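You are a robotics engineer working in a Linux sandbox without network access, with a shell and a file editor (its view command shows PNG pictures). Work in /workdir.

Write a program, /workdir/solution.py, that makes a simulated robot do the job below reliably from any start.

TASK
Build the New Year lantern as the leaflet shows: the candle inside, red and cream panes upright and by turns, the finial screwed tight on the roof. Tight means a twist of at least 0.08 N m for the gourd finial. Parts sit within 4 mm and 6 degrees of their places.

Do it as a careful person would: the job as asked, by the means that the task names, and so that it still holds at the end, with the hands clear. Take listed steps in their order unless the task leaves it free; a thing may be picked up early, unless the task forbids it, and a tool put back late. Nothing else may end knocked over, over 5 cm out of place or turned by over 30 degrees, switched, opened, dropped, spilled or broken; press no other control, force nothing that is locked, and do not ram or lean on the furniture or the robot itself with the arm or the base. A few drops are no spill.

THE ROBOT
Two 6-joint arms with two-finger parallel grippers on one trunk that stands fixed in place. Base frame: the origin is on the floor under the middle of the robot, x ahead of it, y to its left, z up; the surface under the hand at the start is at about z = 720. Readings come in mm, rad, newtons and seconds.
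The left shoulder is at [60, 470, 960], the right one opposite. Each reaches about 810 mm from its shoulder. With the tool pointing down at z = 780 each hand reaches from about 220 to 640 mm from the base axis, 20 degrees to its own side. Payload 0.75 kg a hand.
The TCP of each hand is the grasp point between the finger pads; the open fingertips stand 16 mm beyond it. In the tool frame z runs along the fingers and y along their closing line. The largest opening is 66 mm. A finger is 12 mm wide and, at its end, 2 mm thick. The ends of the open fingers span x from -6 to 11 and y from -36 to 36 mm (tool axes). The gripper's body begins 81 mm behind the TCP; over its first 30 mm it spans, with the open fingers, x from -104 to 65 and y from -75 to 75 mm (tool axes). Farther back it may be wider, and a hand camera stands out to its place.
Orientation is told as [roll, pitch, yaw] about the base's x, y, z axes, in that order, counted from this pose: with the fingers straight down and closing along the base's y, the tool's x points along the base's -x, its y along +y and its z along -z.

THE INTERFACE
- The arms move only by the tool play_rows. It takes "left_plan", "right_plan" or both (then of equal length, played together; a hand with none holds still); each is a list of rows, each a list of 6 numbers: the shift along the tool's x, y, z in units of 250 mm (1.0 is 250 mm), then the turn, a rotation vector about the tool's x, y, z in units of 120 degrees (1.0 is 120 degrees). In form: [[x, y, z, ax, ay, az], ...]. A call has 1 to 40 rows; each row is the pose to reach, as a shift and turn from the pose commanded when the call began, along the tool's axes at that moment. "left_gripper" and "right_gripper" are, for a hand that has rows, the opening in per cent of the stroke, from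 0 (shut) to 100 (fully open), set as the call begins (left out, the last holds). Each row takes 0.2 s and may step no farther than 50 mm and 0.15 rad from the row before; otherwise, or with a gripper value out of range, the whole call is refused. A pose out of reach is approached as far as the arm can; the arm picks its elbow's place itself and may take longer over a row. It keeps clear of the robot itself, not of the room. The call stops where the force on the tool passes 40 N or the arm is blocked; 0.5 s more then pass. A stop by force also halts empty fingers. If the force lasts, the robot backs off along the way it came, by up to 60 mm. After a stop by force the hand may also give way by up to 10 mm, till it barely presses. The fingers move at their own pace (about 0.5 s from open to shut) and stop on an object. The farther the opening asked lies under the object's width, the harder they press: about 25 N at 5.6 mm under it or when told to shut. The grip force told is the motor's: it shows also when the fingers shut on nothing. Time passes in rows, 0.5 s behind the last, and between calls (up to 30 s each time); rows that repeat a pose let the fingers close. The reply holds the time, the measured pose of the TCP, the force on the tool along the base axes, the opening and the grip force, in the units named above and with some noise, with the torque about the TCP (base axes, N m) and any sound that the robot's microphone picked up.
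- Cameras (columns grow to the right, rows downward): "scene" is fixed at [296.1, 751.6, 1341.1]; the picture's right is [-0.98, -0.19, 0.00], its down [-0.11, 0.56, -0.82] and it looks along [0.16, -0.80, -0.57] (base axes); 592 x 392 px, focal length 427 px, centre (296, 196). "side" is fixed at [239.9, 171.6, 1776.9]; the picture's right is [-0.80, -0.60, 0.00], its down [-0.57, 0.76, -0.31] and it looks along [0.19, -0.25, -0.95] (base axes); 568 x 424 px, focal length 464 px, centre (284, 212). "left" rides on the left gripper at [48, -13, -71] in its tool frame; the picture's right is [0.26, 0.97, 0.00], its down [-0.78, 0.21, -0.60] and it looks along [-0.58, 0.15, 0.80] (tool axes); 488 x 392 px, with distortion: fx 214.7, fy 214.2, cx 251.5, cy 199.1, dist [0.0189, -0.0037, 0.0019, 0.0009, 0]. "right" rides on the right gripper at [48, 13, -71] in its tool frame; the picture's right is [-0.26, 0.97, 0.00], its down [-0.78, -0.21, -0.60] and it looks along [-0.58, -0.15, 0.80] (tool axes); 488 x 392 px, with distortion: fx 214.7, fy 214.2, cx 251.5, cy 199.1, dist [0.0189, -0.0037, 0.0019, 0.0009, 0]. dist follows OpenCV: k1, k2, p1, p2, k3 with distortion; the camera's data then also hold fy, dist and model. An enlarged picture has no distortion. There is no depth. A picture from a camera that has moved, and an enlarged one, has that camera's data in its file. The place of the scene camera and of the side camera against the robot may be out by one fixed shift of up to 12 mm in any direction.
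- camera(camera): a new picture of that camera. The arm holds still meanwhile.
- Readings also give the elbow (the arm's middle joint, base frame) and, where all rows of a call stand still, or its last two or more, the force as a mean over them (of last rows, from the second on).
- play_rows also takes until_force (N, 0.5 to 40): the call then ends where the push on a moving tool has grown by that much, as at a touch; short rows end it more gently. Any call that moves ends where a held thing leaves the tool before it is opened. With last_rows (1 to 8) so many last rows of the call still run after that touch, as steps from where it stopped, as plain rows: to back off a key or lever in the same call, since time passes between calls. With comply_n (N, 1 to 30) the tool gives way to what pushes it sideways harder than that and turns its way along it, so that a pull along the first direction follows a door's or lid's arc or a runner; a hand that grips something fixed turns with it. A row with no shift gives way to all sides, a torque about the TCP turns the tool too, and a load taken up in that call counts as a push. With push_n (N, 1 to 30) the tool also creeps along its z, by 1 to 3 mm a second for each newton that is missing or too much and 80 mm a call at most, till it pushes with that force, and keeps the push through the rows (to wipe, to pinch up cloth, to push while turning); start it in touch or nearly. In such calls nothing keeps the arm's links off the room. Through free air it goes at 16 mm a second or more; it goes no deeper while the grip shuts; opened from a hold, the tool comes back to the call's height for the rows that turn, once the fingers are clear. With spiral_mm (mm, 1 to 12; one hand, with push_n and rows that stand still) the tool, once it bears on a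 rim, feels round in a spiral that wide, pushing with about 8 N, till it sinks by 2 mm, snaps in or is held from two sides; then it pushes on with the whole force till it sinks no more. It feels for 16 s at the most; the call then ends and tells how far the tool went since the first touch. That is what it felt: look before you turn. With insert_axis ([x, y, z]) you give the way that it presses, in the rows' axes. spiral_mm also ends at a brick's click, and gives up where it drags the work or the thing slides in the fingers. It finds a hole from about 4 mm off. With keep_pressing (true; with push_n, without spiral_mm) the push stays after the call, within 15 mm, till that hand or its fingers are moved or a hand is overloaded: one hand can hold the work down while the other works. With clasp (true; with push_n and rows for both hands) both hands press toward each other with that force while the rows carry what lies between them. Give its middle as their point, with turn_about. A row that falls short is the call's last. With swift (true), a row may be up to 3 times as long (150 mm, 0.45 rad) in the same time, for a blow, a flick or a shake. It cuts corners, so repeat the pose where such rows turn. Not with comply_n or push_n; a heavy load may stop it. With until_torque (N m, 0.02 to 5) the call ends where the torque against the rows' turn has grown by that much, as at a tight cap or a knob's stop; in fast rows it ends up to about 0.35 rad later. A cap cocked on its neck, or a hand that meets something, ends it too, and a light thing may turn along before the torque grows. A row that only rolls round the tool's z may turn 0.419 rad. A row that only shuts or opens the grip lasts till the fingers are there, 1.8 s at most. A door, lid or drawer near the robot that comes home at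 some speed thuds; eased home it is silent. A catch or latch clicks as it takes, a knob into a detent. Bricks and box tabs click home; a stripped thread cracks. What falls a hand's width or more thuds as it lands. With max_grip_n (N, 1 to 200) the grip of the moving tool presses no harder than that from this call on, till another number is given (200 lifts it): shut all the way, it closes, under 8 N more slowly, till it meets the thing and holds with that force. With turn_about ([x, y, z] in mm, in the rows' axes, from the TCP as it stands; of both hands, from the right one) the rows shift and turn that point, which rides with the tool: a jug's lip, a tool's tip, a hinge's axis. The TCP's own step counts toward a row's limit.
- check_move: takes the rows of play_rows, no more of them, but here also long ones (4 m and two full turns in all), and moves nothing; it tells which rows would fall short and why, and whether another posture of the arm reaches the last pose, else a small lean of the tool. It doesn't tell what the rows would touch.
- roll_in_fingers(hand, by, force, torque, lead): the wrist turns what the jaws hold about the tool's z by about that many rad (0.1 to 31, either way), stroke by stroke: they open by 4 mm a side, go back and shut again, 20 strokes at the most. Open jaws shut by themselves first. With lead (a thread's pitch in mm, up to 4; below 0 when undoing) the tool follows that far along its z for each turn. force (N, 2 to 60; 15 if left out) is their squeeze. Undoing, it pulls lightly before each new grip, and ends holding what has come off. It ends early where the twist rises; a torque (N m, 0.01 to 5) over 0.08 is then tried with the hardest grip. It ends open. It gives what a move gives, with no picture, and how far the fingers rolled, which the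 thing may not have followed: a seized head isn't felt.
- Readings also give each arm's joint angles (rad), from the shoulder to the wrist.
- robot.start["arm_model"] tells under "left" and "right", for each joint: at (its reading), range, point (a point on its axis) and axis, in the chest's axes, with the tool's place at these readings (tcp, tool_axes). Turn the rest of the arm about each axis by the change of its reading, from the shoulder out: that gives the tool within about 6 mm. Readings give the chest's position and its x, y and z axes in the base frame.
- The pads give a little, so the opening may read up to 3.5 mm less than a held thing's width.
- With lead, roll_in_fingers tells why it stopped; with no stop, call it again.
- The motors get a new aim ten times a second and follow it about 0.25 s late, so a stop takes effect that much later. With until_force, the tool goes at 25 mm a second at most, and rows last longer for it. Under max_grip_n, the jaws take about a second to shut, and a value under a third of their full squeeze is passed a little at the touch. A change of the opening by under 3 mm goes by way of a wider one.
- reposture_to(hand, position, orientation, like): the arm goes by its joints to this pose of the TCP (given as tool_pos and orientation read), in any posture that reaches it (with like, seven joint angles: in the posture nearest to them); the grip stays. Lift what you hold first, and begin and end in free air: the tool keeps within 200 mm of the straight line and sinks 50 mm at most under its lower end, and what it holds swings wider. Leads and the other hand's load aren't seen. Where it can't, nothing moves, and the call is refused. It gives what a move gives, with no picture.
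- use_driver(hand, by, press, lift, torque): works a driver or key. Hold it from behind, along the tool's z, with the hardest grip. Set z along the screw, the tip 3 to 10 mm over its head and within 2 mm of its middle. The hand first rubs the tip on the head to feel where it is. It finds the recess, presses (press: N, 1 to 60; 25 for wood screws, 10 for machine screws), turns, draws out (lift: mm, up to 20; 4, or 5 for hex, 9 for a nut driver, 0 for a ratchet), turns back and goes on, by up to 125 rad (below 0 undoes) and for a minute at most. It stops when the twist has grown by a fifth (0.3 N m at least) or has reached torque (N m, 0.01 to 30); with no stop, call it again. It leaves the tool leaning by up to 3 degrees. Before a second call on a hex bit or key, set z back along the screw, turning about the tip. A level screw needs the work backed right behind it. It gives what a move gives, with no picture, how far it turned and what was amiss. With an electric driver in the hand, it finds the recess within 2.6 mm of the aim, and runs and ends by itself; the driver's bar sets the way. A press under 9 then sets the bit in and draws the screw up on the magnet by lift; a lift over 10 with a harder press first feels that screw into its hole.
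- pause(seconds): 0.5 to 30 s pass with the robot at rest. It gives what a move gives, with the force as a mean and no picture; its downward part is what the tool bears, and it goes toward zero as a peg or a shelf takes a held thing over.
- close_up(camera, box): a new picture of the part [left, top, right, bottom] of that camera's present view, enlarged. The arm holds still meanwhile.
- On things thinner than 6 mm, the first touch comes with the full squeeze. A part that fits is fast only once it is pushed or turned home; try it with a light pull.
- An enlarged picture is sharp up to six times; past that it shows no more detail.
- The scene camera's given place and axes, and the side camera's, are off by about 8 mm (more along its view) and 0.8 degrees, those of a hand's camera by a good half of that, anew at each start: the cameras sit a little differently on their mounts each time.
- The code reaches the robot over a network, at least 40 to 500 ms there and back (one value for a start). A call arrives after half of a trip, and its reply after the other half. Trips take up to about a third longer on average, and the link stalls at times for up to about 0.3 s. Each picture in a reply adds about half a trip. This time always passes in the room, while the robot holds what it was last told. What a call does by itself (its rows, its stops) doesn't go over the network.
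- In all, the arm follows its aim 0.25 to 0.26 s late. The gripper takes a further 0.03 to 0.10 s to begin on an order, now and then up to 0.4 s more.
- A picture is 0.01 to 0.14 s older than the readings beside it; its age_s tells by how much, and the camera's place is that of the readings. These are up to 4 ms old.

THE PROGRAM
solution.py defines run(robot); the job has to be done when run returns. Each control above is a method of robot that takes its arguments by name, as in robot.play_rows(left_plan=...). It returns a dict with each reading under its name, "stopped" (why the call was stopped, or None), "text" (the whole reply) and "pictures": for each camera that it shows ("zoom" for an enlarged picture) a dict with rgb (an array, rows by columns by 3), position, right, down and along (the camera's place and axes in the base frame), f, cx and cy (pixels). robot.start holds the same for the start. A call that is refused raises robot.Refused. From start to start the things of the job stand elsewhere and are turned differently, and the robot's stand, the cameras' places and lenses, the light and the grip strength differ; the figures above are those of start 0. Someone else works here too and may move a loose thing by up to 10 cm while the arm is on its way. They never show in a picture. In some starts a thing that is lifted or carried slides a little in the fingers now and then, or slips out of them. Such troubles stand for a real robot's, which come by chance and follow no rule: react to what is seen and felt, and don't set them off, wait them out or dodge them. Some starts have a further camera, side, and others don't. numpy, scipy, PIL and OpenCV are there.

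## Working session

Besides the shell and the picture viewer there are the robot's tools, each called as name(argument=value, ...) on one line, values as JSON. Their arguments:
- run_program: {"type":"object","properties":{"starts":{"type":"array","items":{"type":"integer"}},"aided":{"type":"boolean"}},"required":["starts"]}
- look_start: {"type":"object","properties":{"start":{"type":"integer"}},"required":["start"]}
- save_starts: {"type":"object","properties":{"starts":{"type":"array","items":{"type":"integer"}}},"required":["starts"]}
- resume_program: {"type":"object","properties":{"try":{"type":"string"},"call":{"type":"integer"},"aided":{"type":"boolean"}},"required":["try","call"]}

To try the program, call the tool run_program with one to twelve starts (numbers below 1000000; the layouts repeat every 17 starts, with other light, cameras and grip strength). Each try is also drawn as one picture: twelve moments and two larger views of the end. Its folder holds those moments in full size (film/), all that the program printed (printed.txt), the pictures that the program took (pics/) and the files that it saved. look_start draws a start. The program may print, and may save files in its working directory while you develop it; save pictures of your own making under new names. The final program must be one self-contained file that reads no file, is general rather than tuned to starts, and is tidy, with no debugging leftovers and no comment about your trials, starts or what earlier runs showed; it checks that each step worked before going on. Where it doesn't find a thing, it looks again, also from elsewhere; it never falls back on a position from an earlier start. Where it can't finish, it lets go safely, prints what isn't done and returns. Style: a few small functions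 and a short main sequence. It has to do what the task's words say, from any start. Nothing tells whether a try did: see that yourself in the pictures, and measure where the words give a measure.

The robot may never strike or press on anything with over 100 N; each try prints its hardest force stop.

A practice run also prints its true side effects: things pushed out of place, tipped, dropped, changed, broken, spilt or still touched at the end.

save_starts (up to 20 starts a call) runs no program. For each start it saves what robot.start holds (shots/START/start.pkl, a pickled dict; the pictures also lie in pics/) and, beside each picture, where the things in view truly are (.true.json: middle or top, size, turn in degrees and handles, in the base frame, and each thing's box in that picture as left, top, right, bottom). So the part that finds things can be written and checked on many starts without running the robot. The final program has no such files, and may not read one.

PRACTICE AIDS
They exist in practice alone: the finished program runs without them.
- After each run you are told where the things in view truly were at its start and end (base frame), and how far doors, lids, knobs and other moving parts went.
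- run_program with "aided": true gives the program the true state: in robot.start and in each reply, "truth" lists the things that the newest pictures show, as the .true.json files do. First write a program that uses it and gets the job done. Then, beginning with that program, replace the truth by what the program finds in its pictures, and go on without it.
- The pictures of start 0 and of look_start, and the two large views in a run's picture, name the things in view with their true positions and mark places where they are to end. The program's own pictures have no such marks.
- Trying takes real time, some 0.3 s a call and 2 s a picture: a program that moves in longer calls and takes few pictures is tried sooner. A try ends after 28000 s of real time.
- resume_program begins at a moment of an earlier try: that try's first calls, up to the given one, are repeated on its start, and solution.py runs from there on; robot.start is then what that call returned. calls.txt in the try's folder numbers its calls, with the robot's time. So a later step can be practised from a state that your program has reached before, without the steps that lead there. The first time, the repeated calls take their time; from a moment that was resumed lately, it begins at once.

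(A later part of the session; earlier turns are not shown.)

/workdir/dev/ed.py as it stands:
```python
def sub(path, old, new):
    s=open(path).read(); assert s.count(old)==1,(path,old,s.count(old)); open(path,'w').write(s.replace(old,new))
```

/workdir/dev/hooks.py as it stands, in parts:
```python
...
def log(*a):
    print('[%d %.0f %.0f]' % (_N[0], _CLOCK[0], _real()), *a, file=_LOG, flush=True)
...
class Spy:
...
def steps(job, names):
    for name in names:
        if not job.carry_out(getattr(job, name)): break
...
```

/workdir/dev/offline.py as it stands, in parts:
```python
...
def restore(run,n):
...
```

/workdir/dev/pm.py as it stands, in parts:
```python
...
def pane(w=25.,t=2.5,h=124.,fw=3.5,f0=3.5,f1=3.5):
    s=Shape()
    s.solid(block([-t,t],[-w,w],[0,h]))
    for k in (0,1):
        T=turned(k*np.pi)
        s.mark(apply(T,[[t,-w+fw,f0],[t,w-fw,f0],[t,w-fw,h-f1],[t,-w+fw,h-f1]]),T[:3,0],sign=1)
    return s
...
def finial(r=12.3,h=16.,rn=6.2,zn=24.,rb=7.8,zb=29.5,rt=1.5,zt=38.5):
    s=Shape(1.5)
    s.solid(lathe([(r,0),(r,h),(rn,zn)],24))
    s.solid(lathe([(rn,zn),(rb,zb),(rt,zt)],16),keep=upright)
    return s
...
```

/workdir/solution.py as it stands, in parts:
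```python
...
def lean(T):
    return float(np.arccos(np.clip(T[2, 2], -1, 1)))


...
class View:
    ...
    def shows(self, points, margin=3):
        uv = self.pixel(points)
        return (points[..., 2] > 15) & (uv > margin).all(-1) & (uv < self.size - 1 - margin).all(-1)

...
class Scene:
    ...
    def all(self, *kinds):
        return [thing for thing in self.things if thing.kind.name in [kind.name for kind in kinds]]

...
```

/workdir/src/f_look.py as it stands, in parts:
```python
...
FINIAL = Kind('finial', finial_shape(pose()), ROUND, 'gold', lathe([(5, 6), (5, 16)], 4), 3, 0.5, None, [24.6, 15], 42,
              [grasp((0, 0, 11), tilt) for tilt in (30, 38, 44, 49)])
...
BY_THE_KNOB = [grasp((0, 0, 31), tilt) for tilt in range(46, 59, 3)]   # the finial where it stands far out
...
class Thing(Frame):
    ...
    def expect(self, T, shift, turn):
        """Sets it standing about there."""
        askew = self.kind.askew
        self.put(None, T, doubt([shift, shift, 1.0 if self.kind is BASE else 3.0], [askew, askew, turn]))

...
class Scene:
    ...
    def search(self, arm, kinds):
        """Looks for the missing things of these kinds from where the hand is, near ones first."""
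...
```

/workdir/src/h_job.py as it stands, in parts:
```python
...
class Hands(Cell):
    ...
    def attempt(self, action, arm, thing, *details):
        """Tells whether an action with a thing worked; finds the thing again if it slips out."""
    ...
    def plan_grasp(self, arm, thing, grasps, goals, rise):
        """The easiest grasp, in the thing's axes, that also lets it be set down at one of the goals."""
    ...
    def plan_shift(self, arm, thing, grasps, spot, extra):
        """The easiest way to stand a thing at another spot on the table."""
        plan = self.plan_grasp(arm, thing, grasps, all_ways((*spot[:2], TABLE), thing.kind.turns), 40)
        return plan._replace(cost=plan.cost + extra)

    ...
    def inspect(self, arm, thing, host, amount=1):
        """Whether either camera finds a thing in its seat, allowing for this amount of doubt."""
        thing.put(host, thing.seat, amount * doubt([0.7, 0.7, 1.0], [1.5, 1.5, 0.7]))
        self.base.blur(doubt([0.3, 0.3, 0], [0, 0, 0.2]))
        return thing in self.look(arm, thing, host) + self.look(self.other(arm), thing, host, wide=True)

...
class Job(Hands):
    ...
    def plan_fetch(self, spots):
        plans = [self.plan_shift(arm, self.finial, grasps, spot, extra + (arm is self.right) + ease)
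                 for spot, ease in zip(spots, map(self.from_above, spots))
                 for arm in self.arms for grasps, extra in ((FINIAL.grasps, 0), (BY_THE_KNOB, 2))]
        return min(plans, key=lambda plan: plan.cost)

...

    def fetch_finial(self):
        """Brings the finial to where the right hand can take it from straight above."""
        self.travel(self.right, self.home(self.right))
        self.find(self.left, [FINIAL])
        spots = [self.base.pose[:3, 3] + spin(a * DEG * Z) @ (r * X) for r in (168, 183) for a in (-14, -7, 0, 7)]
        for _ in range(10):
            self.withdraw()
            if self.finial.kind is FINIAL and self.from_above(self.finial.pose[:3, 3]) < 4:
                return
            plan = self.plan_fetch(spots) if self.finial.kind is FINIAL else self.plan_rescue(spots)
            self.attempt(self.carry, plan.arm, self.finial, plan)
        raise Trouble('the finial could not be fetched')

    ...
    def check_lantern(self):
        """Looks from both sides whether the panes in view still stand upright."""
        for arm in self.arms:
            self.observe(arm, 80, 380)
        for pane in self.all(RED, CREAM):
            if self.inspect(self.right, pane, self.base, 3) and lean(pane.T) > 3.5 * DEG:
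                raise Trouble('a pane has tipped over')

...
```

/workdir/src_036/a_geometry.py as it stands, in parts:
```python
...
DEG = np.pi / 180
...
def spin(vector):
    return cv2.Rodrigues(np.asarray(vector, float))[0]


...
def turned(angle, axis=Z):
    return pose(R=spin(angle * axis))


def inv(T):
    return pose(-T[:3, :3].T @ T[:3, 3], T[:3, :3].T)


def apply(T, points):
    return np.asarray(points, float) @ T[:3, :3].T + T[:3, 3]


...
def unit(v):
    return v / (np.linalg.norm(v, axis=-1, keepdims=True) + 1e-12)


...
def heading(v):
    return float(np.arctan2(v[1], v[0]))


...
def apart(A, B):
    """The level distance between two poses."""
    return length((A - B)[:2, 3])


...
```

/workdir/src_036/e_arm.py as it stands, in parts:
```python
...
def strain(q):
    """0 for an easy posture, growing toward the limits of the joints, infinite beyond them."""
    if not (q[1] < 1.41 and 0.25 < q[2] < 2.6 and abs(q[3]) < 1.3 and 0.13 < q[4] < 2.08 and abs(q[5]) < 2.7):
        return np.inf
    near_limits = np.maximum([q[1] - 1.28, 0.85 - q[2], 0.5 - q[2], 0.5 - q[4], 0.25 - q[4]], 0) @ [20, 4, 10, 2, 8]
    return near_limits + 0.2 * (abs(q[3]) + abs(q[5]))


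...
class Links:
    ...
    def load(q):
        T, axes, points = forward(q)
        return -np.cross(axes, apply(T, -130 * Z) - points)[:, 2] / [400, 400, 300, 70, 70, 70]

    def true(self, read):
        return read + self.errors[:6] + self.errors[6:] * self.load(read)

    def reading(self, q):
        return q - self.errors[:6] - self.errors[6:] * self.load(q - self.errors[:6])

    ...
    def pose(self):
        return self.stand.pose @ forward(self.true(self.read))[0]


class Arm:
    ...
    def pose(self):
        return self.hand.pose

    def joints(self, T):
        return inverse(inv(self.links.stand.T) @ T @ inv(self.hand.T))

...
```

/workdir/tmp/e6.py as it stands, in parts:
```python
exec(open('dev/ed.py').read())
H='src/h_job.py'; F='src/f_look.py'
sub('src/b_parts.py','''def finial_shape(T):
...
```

```bash
cd /workdir; cp -r src src_036b; python3 - <<'E'
exec(open('dev/ed.py').read())
sub('src/e_arm.py', 'q[1] < 1.41 and', 'q[1] < 1.415 and')
sub('src/h_job.py', '''    def fetch_finial(self):''', '''    def draw_finial_near(self):
        """Slides the finial in a little from the very edge of the reach, with the ends of the fingertips."""
        arm = min(self.arms, key=lambda arm: apart(arm.shoulder, self.finial.pose))
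        spot = self.finial.pose[:3, 3] + 30 * unit((arm.shoulder - self.finial.pose)[:3, 3])
        for short in range(2, 9):
            plan = self.plan_shift(arm, self.finial, [G @ pose(-short * Z) for G in BY_THE_KNOB], spot, 0)
            if plan.cost < np.inf:
                break
        self.attempt(self.slide, arm, self.finial, plan)

    def fetch_finial(self):''')
sub('src/h_job.py', '''            self.attempt(self.carry, plan.arm, self.finial, plan)
''', '''            if plan.cost == np.inf and self.finial.kind is FINIAL:
                self.draw_finial_near()
            else:
                self.attempt(self.carry, plan.arm, self.finial, plan)
''')
E
cat > dev/t_far.py <<'E'
exec(open('/workdir/dev/offline.py').read())
s=restore('034_start60',108); a=s.left; f=s.finial
def att(action,arm,t,plan): print('cost',plan.cost, None if plan.grasp is None else (apply(inv(plan.grasp),31*Z), a.links.reading(a.joints(t.pose@plan.grasp))))
s.attempt=att
s.draw_finial_near()
T=f.pose.copy()
for d in 735,740,745,750,755:
  for ang in -8,-10.5,-13,-35:
    f.expect(pose((60+d*np.cos(ang*DEG),470+d*np.sin(ang*DEG),722.3)),1,1)
    spots = [s.base.pose[:3, 3] + spin(a_ * DEG * Z) @ (r * X) for r in (168, 183) for a_ in (-14, 0)]
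    print(d,ang,'fetch %.1f'%s.plan_fetch(spots).cost,end=' '); s.draw_finial_near()
E
python3 dev/t_far.py
```

```text
cost inf None
735 -8 fetch 9.0 cost 7.320116505553852 (array([ 3.,  0., 12.]), array([-0.18,  1.41,  0.55,  0.39,  0.36, -0.55]))
735 -10.5 fetch 9.5 cost 7.139017843875177 (array([ 3.,  0., 12.]), array([-0.16,  1.4 ,  0.57, -0.24,  0.33,  0.22]))
735 -13 fetch 8.9 cost 7.59912774074004 (array([ 3.,  0., 12.]), array([-0.22,  1.4 ,  0.57, -0.11,  0.32,  0.06]))
735 -35 fetch 8.3 cost 5.492688839153072 (array([ 3.,  0., 12.]), array([-0.63,  1.41,  0.56,  0.26,  0.33, -0.39]))
740 -8 fetch 11.6 cost 9.497124630011175 (array([ 3.,  0., 12.]), array([-0.18,  1.41,  0.62,  0.76,  0.22, -0.92]))
740 -10.5 fetch 11.3 cost 11.18505750322701 (array([ 3., -0., 12.]), array([-0.16,  1.41,  0.58, -0.32,  0.26,  0.3 ]))
740 -13 fetch inf cost 10.883705146067628 (array([ 3., -0., 12.]), array([-0.22,  1.41,  0.59, -0.15,  0.25,  0.1 ]))
740 -35 fetch 10.0 cost 6.8107929149563065 (array([ 3., -0., 12.]), array([-0.63,  1.41,  0.58,  0.35,  0.27, -0.47]))
745 -8 fetch inf cost 10.03675267880266 (array([ 3., -0., 15.]), array([-0.1 ,  1.41,  0.6 , -0.65,  0.22,  0.67]))
745 -10.5 fetch inf cost 9.00921709118771 (array([ 3., -0., 17.]), array([-0.16,  1.41,  0.57, -0.31,  0.27,  0.29]))
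745 -13 fetch inf cost 13.08830655371173 (array([ 3., -0., 14.]), array([-0.21,  1.41,  0.61, -0.22,  0.17,  0.18]))
745 -35 fetch inf cost 8.031052405784033 (array([ 3., -0., 15.]), array([-0.64,  1.41,  0.61,  0.52,  0.19, -0.65]))
750 -8 fetch inf cost inf None
750 -10.5 fetch inf cost inf None
750 -13 fetch inf cost 11.60668375937765 (array([ 3., -0., 18.]), array([-0.21,  1.41,  0.6 , -0.21,  0.18,  0.17]))
750 -35 fetch inf cost inf None
755 -8 fetch inf cost inf None
755 -10.5 fetch inf cost inf None
755 -13 fetch inf cost inf None
755 -35 fetch inf cost inf None
```

```bash
cd /workdir; python3 - <<'E'
exec(open('dev/ed.py').read())
sub('src/h_job.py', '''        spot = self.finial.pose[:3, 3] + 30 * unit((arm.shoulder - self.finial.pose)[:3, 3])
        for short in range(2, 9):
            plan = self.plan_shift(arm, self.finial, [G @ pose(-short * Z) for G in BY_THE_KNOB], spot, 0)
            if plan.cost < np.inf:
''', '''        outward = turned(heading(-(inv(self.finial.pose) @ arm.shoulder)[:3, 3]))
        goal = self.finial.pose @ outward @ pose(-25 * X) @ inv(outward)
        for short in range(1, 9):
            plan = self.plan_grasp(arm, self.finial, [outward @ G @ pose(-short * Z) for G in BY_THE_KNOB], [goal], 40)
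            if plan.cost < np.inf:
''')
E
python3 dev/t_far.py
```

```text
cost inf None
735 -8 fetch 9.0 cost 7.4210107814867445 (array([ 3.,  0., 11.]), array([-0.14,  1.41,  0.56,  0.  ,  0.32, -0.07]))
735 -10.5 fetch 9.5 cost 7.647978572367883 (array([ 3., -0., 11.]), array([-0.18,  1.41,  0.56,  0.  ,  0.32, -0.07]))
735 -13 fetch 8.9 cost 7.769286813995535 (array([ 3.,  0., 11.]), array([-0.23,  1.41,  0.56,  0.  ,  0.32, -0.07]))
735 -35 fetch 8.3 cost 5.849076449544498 (array([ 3., -0., 11.]), array([-0.61,  1.41,  0.56,  0.  ,  0.32, -0.07]))
740 -8 fetch 11.6 cost 10.497081294119244 (array([ 3.,  0., 11.]), array([-0.14,  1.41,  0.58,  0.  ,  0.25, -0.07]))
740 -10.5 fetch 11.3 cost 10.531841737283568 (array([ 3., -0., 11.]), array([-0.18,  1.41,  0.58,  0.  ,  0.25, -0.07]))
740 -13 fetch inf cost 11.545399780509982 (array([ 3., -0., 11.]), array([-0.23,  1.41,  0.58,  0.  ,  0.25, -0.07]))
740 -35 fetch 10.0 cost 7.8461369686261255 (array([ 3., -0., 11.]), array([-0.61,  1.4 ,  0.64,  0.01,  0.15, -0.07]))
745 -8 fetch inf cost 8.628078944083848 (array([ 3., -0., 16.]), array([-0.14,  1.41,  0.57,  0.  ,  0.26, -0.07]))
745 -10.5 fetch inf cost 8.956559387097919 (array([ 3., -0., 16.]), array([-0.18,  1.41,  0.57,  0.  ,  0.26, -0.07]))
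745 -13 fetch inf cost 9.440865282855174 (array([ 3., -0., 16.]), array([-0.23,  1.41,  0.57,  0.  ,  0.26, -0.07]))
745 -35 fetch inf cost 8.020818243048845 (array([ 3.,  0., 14.]), array([-0.61,  1.41,  0.61,  0.01,  0.16, -0.07]))
750 -8 fetch inf cost 11.403548978780023 (array([ 3., -0., 18.]), array([-0.14,  1.41,  0.6 ,  0.  ,  0.17, -0.07]))
750 -10.5 fetch inf cost 11.476039377600543 (array([ 3., -0., 18.]), array([-0.18,  1.41,  0.6 ,  0.  ,  0.17, -0.07]))
750 -13 fetch inf cost 13.538722529712135 (array([ 3.,  0., 18.]), array([-0.23,  1.41,  0.6 ,  0.  ,  0.17, -0.07]))
750 -35 fetch inf cost 7.947778540866262 (array([ 3., -0., 18.]), array([-0.61,  1.41,  0.6 ,  0.01,  0.18, -0.07]))
755 -8 fetch inf cost inf None
755 -10.5 fetch inf cost inf None
755 -13 fetch inf cost inf None
755 -35 fetch inf cost inf None
```

```bash
cd /workdir; rm -r src; cp -r src_036b src; python3 - <<'E'
import glob,re,json,numpy as np
seen={}
for r in sorted(glob.glob('runs/03[0246]_start*')):
    n=int(r.split('start')[1])%17; t=open(r+'/log.txt',errors='ignore').read()
    m=re.search(r'confirm finial \[[^]]*\] True \S+ \[([^]]*)\]',t)
    if m: seen[n]=[float(v) for v in m.group(1).split()]
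for n in range(17):
    T={}
    for f in glob.glob(f'shots/{n}/pics/*.true.json'):
        for t in json.load(open(f))['things']: T[t['name']+str(t['centre'])]=t
    T=list(T.values()); y0=np.mean([t['centre'][1] for t in T if 'post' in t['name']])-315
    g=lambda w:[t['centre'][:2] for t in T if w in t['name']][0]
    f=seen.get(n,[0,0,0]); print(n,'y0',y0,'finial',round(f[0]),round(f[1]-y0),'z',f[2],'d',round(np.hypot(f[0]-60,f[1]-470)),'crown',g('crown')[0],g('crown')[1]-y0,'roof',g('roof')[0],g('roof')[1]-y0,'base',g('base'))
E
```

```text
0 y0 -50.0 finial 667 165 z 722.0 d 703 crown 605.0 345.0 roof 616.0 -315.0 base [535.0, -50.0]
1 y0 50.0 finial 663 142 z 722.93 d 664 crown 605.0 345.0 roof 642.0 -381.0 base [535.0, 50.0]
2 y0 0.0 finial 743 244 z 721.71 d 719 crown 605.0 345.0 roof 626.0 -337.0 base [535.0, 0.0]
3 y0 -50.0 finial 750 355 z 721.31 d 710 crown 605.0 345.0 roof 638.0 -325.0 base [535.0, -50.0]
4 y0 50.0 finial 672 212 z 725.12 d 646 crown 710.0 353.0 roof 642.0 -377.0 base [535.0, 50.0]
5 y0 0.0 finial 757 293 z 720.27 d 719 crown 605.0 345.0 roof 623.0 -354.0 base [334.0, 12.0]
6 y0 -50.0 finial 670 111 z 721.35 d 734 crown 674.0 409.0 roof 616.0 -315.0 base [535.0, -50.0]
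7 y0 0.0 finial 677 219 z 723.87 d 666 crown 664.0 374.0 roof 638.0 -346.0 base [339.0, 9.0]
8 y0 50.0 finial 675 212 z 725.22 d 649 crown 605.0 345.0 roof 603.0 -371.0 base [535.0, 50.0]
9 y0 0.0 finial 746 266 z 721.87 d 715 crown 605.0 345.0 roof 616.0 -315.0 base [350.0, 5.0]
10 y0 50.0 finial 683 142 z 721.96 d 682 crown 605.0 345.0 roof 643.0 -350.0 base [535.0, 50.0]
11 y0 -50.0 finial 744 311 z 721.71 d 715 crown 605.0 345.0 roof 616.0 -315.0 base [535.0, -50.0]
12 y0 -50.0 finial 673 211 z 724.32 d 686 crown 605.0 345.0 roof 616.0 -315.0 base [535.0, -50.0]
13 y0 0.0 finial 674 76 z 720.9 d 730 crown 605.0 345.0 roof 641.0 -328.0 base [535.0, 0.0]
14 y0 -50.0 finial 671 218 z 724.4 d 682 crown 688.0 384.0 roof 616.0 -315.0 base [348.0, -32.0]
15 y0 -50.0 finial 674 219 z 724.6 d 684 crown 689.0 373.0 roof 616.0 -315.0 base [535.0, -50.0]
16 y0 50.0 finial 675 206 z 724.45 d 651 crown 605.0 345.0 roof 627.0 -357.0 base [343.0, -11.0]
```

View /workdir/runs/036_start73/film.png

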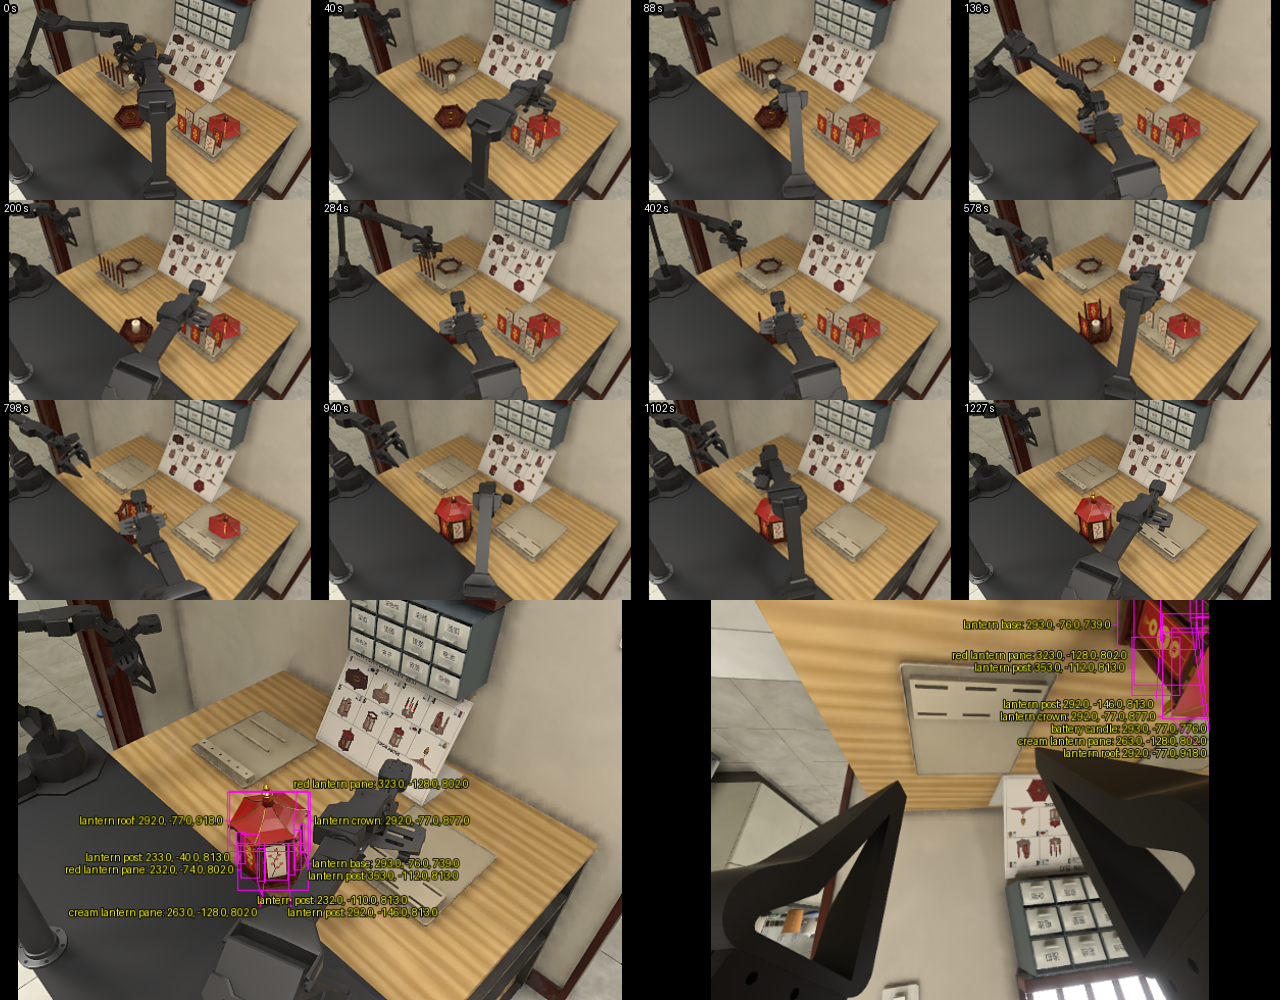

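```bash
cd /workdir; python3 - <<'E'
exec(open('dev/ed.py').read())
sub('src/e_arm.py', 'q[1] < 1.41 and', 'q[1] < 1.417 and')
sub('src/h_job.py', '''    def fetch_finial(self):''', '''    def draw_finial_near(self):
        """Slides the finial in a little from the very edge of the reach, with the ends of the fingertips."""
        arm = min(self.arms, key=lambda arm: apart(arm.shoulder, self.finial.pose))
        outward = turned(heading(-(inv(self.finial.pose) @ arm.shoulder)[:3, 3]))
        goal = self.finial.pose @ outward @ pose(-25 * X) @ inv(outward)
        for short in range(1, 10):
            plan = self.plan_grasp(arm, self.finial, [outward @ G @ pose(-short * Z) for G in BY_THE_KNOB], [goal], 40)
            if plan.cost < np.inf:
                break
        self.attempt(self.slide, arm, self.finial, plan)

    def fetch_finial(self):''')
sub('src/h_job.py', '''            self.attempt(self.carry, plan.arm, self.finial, plan)
''', '''            if plan.cost == np.inf and self.finial.kind is FINIAL:
                self.draw_finial_near()
            else:
                self.attempt(self.carry, plan.arm, self.finial, plan)
''')
E
python3 dev/t_far.py | head -1
cat > dev/x_far.py <<'E'
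STATE = '/workdir/runs/034_start60/state_108.pkl'
def run(robot):
    job = restore(Spy(robot), STATE)
    steps(job, ['fetch_finial', 'withdraw'])
    print('done', job.finial.pose[:3, 3])
E
python3 dev/build.py dev/hooks.py dev/x_far.py
```

```text
cost 11.463625375716255 (array([ 3., -0., 18.]), array([-0.18,  1.42,  0.59,  0.01,  0.18, -0.08]))
```

resume_program(try="034_start60", call=108)

```text
start 60: the program ran to its end; ended at 272 s after 11 calls; force stops 0; side effects: none; picture: runs/037_start60/film.png
truly, at the start (base frame, mm): lantern base middle [350.0, 5.0, 739.0], turned 100.0 degrees; lantern post middle [450.0, 415.0, 798.0], turned -90.0 degrees; lantern post middle [450.0, 375.0, 798.0], turned -90.0 degrees; lantern post middle [450.0, 335.0, 798.0], turned -90.0 degrees; lantern post middle [450.0, 295.0, 798.0], turned -90.0 degrees; lantern post middle [450.0, 255.0, 798.0], turned -90.0 degrees; lantern post middle [450.0, 215.0, 798.0], turned -90.0 degrees; lantern crown middle [605.0, 345.0, 742.0], turned -90.0 degrees; battery candle middle [520.0, 220.0, 761.0], turned -90.0 degrees; red lantern pane middle [442.0, -233.0, 787.0], turned -90.0 degrees; cream lantern pane middle [442.0, -397.0, 787.0], turned -90.0 degrees; red lantern pane middle [442.0, -315.0, 787.0], turned -90.0 degrees; cream lantern pane middle [495.0, -233.0, 787.0], turned -90.0 degrees; red lantern pane middle [501.0, -397.0, 787.0], turned -90.0 degrees; cream lantern pane middle [495.0, -315.0, 787.0], turned -90.0 degrees; lantern roof middle [616.0, -315.0, 765.0], turned -90.0 degrees
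truly, at the end (base frame, mm): lantern base middle [294.0, -75.0, 739.0], turned 45.0 degrees; lantern post middle [450.0, 415.0, 798.0], turned -90.0 degrees; lantern post middle [450.0, 375.0, 798.0], turned -90.0 degrees; lantern post middle [450.0, 335.0, 798.0], turned -90.0 degrees; lantern post middle [450.0, 295.0, 798.0], turned -90.0 degrees; lantern post middle [450.0, 255.0, 798.0], turned -90.0 degrees; lantern post middle [450.0, 215.0, 798.0], turned -90.0 degrees; lantern crown middle [605.0, 345.0, 742.0], turned -90.0 degrees; battery candle middle [295.0, -76.0, 776.0], turned -31.0 degrees; red lantern pane middle [442.0, -233.0, 787.0], turned -90.0 degrees; cream lantern pane middle [442.0, -397.0, 787.0], turned -90.0 degrees; red lantern pane middle [442.0, -315.0, 787.0], turned -90.0 degrees; cream lantern pane middle [495.0, -233.0, 787.0], turned -90.0 degrees; red lantern pane middle [501.0, -397.0, 787.0], turned -90.0 degrees; cream lantern pane middle [495.0, -315.0, 787.0], turned -90.0 degrees; lantern roof middle [616.0, -315.0, 765.0], turned -90.0 degrees
fetch_finial: the finial is out of reach
done [800.24 334.82 721.18]
```

```bash
cd /workdir; grep -av "thing \|STATE" runs/037_start60/log.txt | cut -c1-200 | head -50; ls runs/037_start60/ov | tr '\n' ' '
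```

```text
[108 0 259] STEP fetch_finial
[109 241 261]      move r 2 by [-6.  4. -5.  4.  2. -4.] miss [ 2.7 -5.9  1.2 -3.8  0.7  3.9]
[109 241 261]   travel r [ 300. -380. 1030.] err [ 0.3  0.  -1.2] [ 0.1 -0.2 -0. ] q [ 0.37 -0.44  2.09 -0.03  1.03 -0.04] cpu 0.0
[109 241 262] TAKE finial16 at [798.23 333.67 722.36] cost 11.46
[109 241 262]   plan l tilt 55 z 36 q [-0.18  1.41  0.59  0.01  0.18 -0.01] goal [773.65 338.22 722.35] [-0.1   1.33  0.76 -1.19  0.3   1.38]
[110 251 273]   travel l [785. 336. 794.] err [-0.6  1.6  0.4] [-0.2 -0.2  0.2] q [-0.18  1.35  0.62  0.01  0.21 -0.08] cpu 0.1
[111 251 275]     measure l finial16 score 0.62 amount 108 f 687 moved [ 2.6  1.6 -0.9] [-0.3  0.1 -0. ] sd [2.6 1.8 2.5] [0.6 0.7 0.4]
[112 254 278]      move l 6 by [  3.  76. -56. -38. -16.  33.] miss [  2.3  -9.4  11.5 -21.1  -5.4  25.5]
[113 254 280]     measure l finial16 score 0.65 amount 116 f 704 moved [ 0.1 -0.2 -0.1] [ 0.  -0.1 -0.1] sd [1.1 0.3 0.6] [0.4 0.6 0.4]
[113 254 280]    steer l finial16 True before [-2.1  0.9 -1.9] [ 0.1 -0.2  0.2] after [-2.2  1.1 -2. ] [ 0.1 -0.2  0.2]
[114 257 282]      move l 2 by [ -3.  10. -12.  23.   5. -27.] miss [ 1.3 -8.8  9.   2.6  2.  -0. ]
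[115 257 284]     measure l finial16 score 0.66 amount 116 f 719 moved [ 0.1 -0.1  0. ] [ 0.1 -0.1 -0. ] sd [1.  0.2 0.4] [0.4 0.6 0.4]
[115 257 284]    steer l finial16 True before [-1.4  1.  -1.8] [-0.1  0.1  0.1] after [-1.4  1.1 -1.8] [-0.1  0.2  0. ]
[115 257 284]   steered True
[116 259 286]   grip l 0 width 0.0 force 14.3 moved [-0.3 -0.1 -0.2] [-0.2  0.1 -0. ]
[117 261 288]   grip l 42 width 41.4 force 0.1 moved [-1.2 -0.8  0.1] [ 0.2 -0.4 -0.4]
[118 263 290]      move l 5 by [ -0. -57.  31.   3.  26.  -3.] miss [ -0.1   0.4   1.7  16.8  -2.8 -15.2]
[119 272 301]   travel l [ 300.  380. 1030.] err [-0.1 -0.9 -0.4] [-0.  -0.1  0.1] q [-0.37 -0.42  2.08  0.    1.05 -0.07] cpu 0.1
[119 272 302] TAKE finial16 at [800.24 334.82 721.18] cost inf
[119 272 302] FAILED Traceback (most recent call last):
  File "solution.py", line 1778, in logged
    try: step()
         ~~~~^^
  File "solution.py", line 1520, in fetch_finial
    self.draw_finial_near()
    ~~~~~~~~~~~~~~~~~~~~~^^
  File "solution.py", line 1507, in draw_finial_near
    self.attempt(self.slide, arm, self.finial, plan)
    ~~~~~~~~~~~~^^^^^^^^^^^^^^^^^^^^^^^^^^^^^^^^^^^^
  File "solution.py", line 1693, in <lambda>
    setattr(cls, name, lambda *a, **k: f(old, *a, **k))
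                                       ~^^^^^^^^^^^^^^
  File "solution.py", line 1805, in _
    return old(s, act, arm, thing, *a)
  File "solution.py", line 1160, in attempt
    return action(arm, thing, *details)
  File "solution.py", line 1802, in act
    try: return action(*a)
                ~~~~~~^^^^
  File "solution.py", line 1273, in slide
    if self.take(arm, thing, plan, 3):
       ~~~~~~~~~^^^^^^^^^^^^^^^^^^^^^
  File "solution.py", line 1693, in <lambda>
    setattr(cls, name, lambda *a, **k: f(old, *a, **k))
                                       ~^^^^^^^^^^^^^^
  File "solution.py", line 1764, in _
    return old(s, arm, t, plan, *a)
  File "solution.py", line 1205, in take
    raise Trouble('the %s is out of reach' % thing.kind.name)
<run_path>.Trouble: the finial is out of reach
0111_1.jpg 0113_2.jpg 0115_3.jpg 
```

```bash
cd /workdir; rm -r src; cp -r src_036b src; python3 - <<'E'
exec(open('dev/ed.py').read())
sub('src/h_job.py', '''            if self.inspect(self.right, pane, self.base, 3) and lean(pane.T) > 3.5 * DEG:
''', '''            if all(self.inspect(self.right, pane, self.base, amount) and lean(pane.T) > 3.5 * DEG for amount in (2, 4)):
''')
sub('src/h_job.py', '''LOOKOUTS = {'base\'''', '''# Where the camera is pointed when a kind is sought; each look searches all the table that it shows.
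LOOKOUTS = {'base\'''')
E
diff -r src_036 src; python3 dev/build.py && python3 dev/smoke.py 5; wc solution.py; grep -n "open(\|pickle\|truth\|print(\|import \|sleep" solution.py; python3 -m pyflakes solution.py 2>&1 | head; awk 'length>140' solution.py | wc -l; cp solution.py solution_clean_038.py
```

```text
diff -r src_036/f_look.py src/f_look.py
61c61
<     def sits(self, slack=2.4):
---
>     def sits(self):
66c66
<         near = np.linalg.norm(off, axis=1).max() < min(slack + 0.4 * self.tries, 4.0)
---
>         near = np.linalg.norm(off, axis=1).max() < min(2.4 + 0.4 * self.tries, 4.0)
diff -r src_036/h_job.py src/h_job.py
4a5
> # Where the camera is pointed when a kind is sought; each look searches all the table that it shows.
486c487
<         """Looks from both sides whether the panes in view still stand in their places."""
---
>         """Looks from both sides whether the panes in view still stand upright."""
490c491
<             if not self.seated(self.right, pane, self.base) and self.inspect(self.right, pane, self.base, 4) and not pane.sits(4.0):
---
>             if all(self.inspect(self.right, pane, self.base, amount) and lean(pane.T) > 3.5 * DEG for amount in (2, 4)):
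The lantern is built.
{'repo': 3, 'rows': 301, 'pause': 31} [236]
 1625  9882 77754 solution.py
7:from collections import namedtuple
8:from functools import cached_property, lru_cache
10:import cv2
11:import numpy as np
12:from scipy.spatial import ConvexHull
13:from scipy.spatial.transform import Rotation
1605:            print('%s: %s' % (step.__name__, trouble))
1625:    print('Not done: ' + ', '.join(step.__name__ for step in steps) if steps else 'The lantern is built.')
python3.13: No module named pyflakes
0
```

```bash
cd /workdir && cmp solution.py solution_clean_038.py && wc -l solution.py && python3 -c "import ast;ast.parse(open('solution.py').read())" && ls && cat dev/t_036.py | head -60
```

```text
1625 solution.py
__pycache__
dev
pics
runs
shots
solution.py
solution_clean_038.py
src
src_019
src_023
src_028
src_030
src_032
src_034
src_036
src_036b
start0
tmp
import numpy as np
D={70:((290,-77,16),[(332,-34),(349,-92),(231,-63),(273,-19),(306,-136),(247,-120)],(289,-78),(289,-78),(290,-76)),
71:((292,-75,-14),[(351,-59),(335,-117),(248,-33),(306,-16),(277,-134),(234,-92)],(292,-74),(292,-75),(293,-74)),
72:((295,-68,-119),[(348,-38),(348,-99),(242,-39),(293,-8),(295,-130),(243,-98)],(295,-69),(294,-70),(295,-69)),
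73:((293,-76,89),[(325,-24),(354,-76),(323,-128),(264,-23),(232,-74),(263,-128)],(292,-77),(292,-77),(293,-77)),
74:((289,-70,-30),[(258,-17),(228,-70),(350,-70),(319,-18),(258,-122),(318,-122)],(288,-71),(287,-71),(289,-71)),
75:((283,-75,-31),[(315,-24),(344,-77),(223,-73),(254,-22),(312,-128),(251,-126)],(283,-76),(283,-77),(283,-76)),
76:((287,-71,-120),[(340,-41),(340,-101),(234,-42),(287,-11),(287,-132),(235,-101)],(286,-71),(286,-71),(287,-72)),
77:((294,-77,45),[(353,-60),(336,-120),(251,-34),(309,-18),(278,-135),(236,-92)],(293,-77),(293,-77),(294,-76)),
78:((294,-67,-119),[(346,-35),(347,-97),(241,-37),(293,-6),(296,-128),(243,-98)],(294,-67),(294,-68),(294,-67)),
79:((289,-75,-30),[(350,-76),(320,-128),(259,-23),(319,-23),(258,-127),(229,-76)],(289,-75),(288,-75),(289,-75)),
80:((291,-71,-14),[(350,-55),(334,-113),(248,-29),(306,-13),(276,-131),(232,-87)],(290,-72),(290,-72),(290,-72)),
81:((289,-74,15),[(333,-31),(348,-91),(232,-57),(273,-15),(305,-132),(247,-117)],(289,-74),(289,-75),(289,-75))}
for n,(b,panes,*rest) in D.items():
    c=np.array(b[:2]); S=np.array([c+60.62*np.array([np.cos(a),np.sin(a)]) for a in np.radians(b[2]+30+60*np.arange(6))])
    d=np.linalg.norm(np.array(panes)[:,None]-S,axis=2); k=d.argmin(1)
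    print(n,'pane off',d.min(1).round(1),'by turns',len(set(k[::2]%2))==1 and len(set(k))==6,'crown/roof/candle',[round(float(np.linalg.norm(np.array(p)-c)),1) for p in rest])
```

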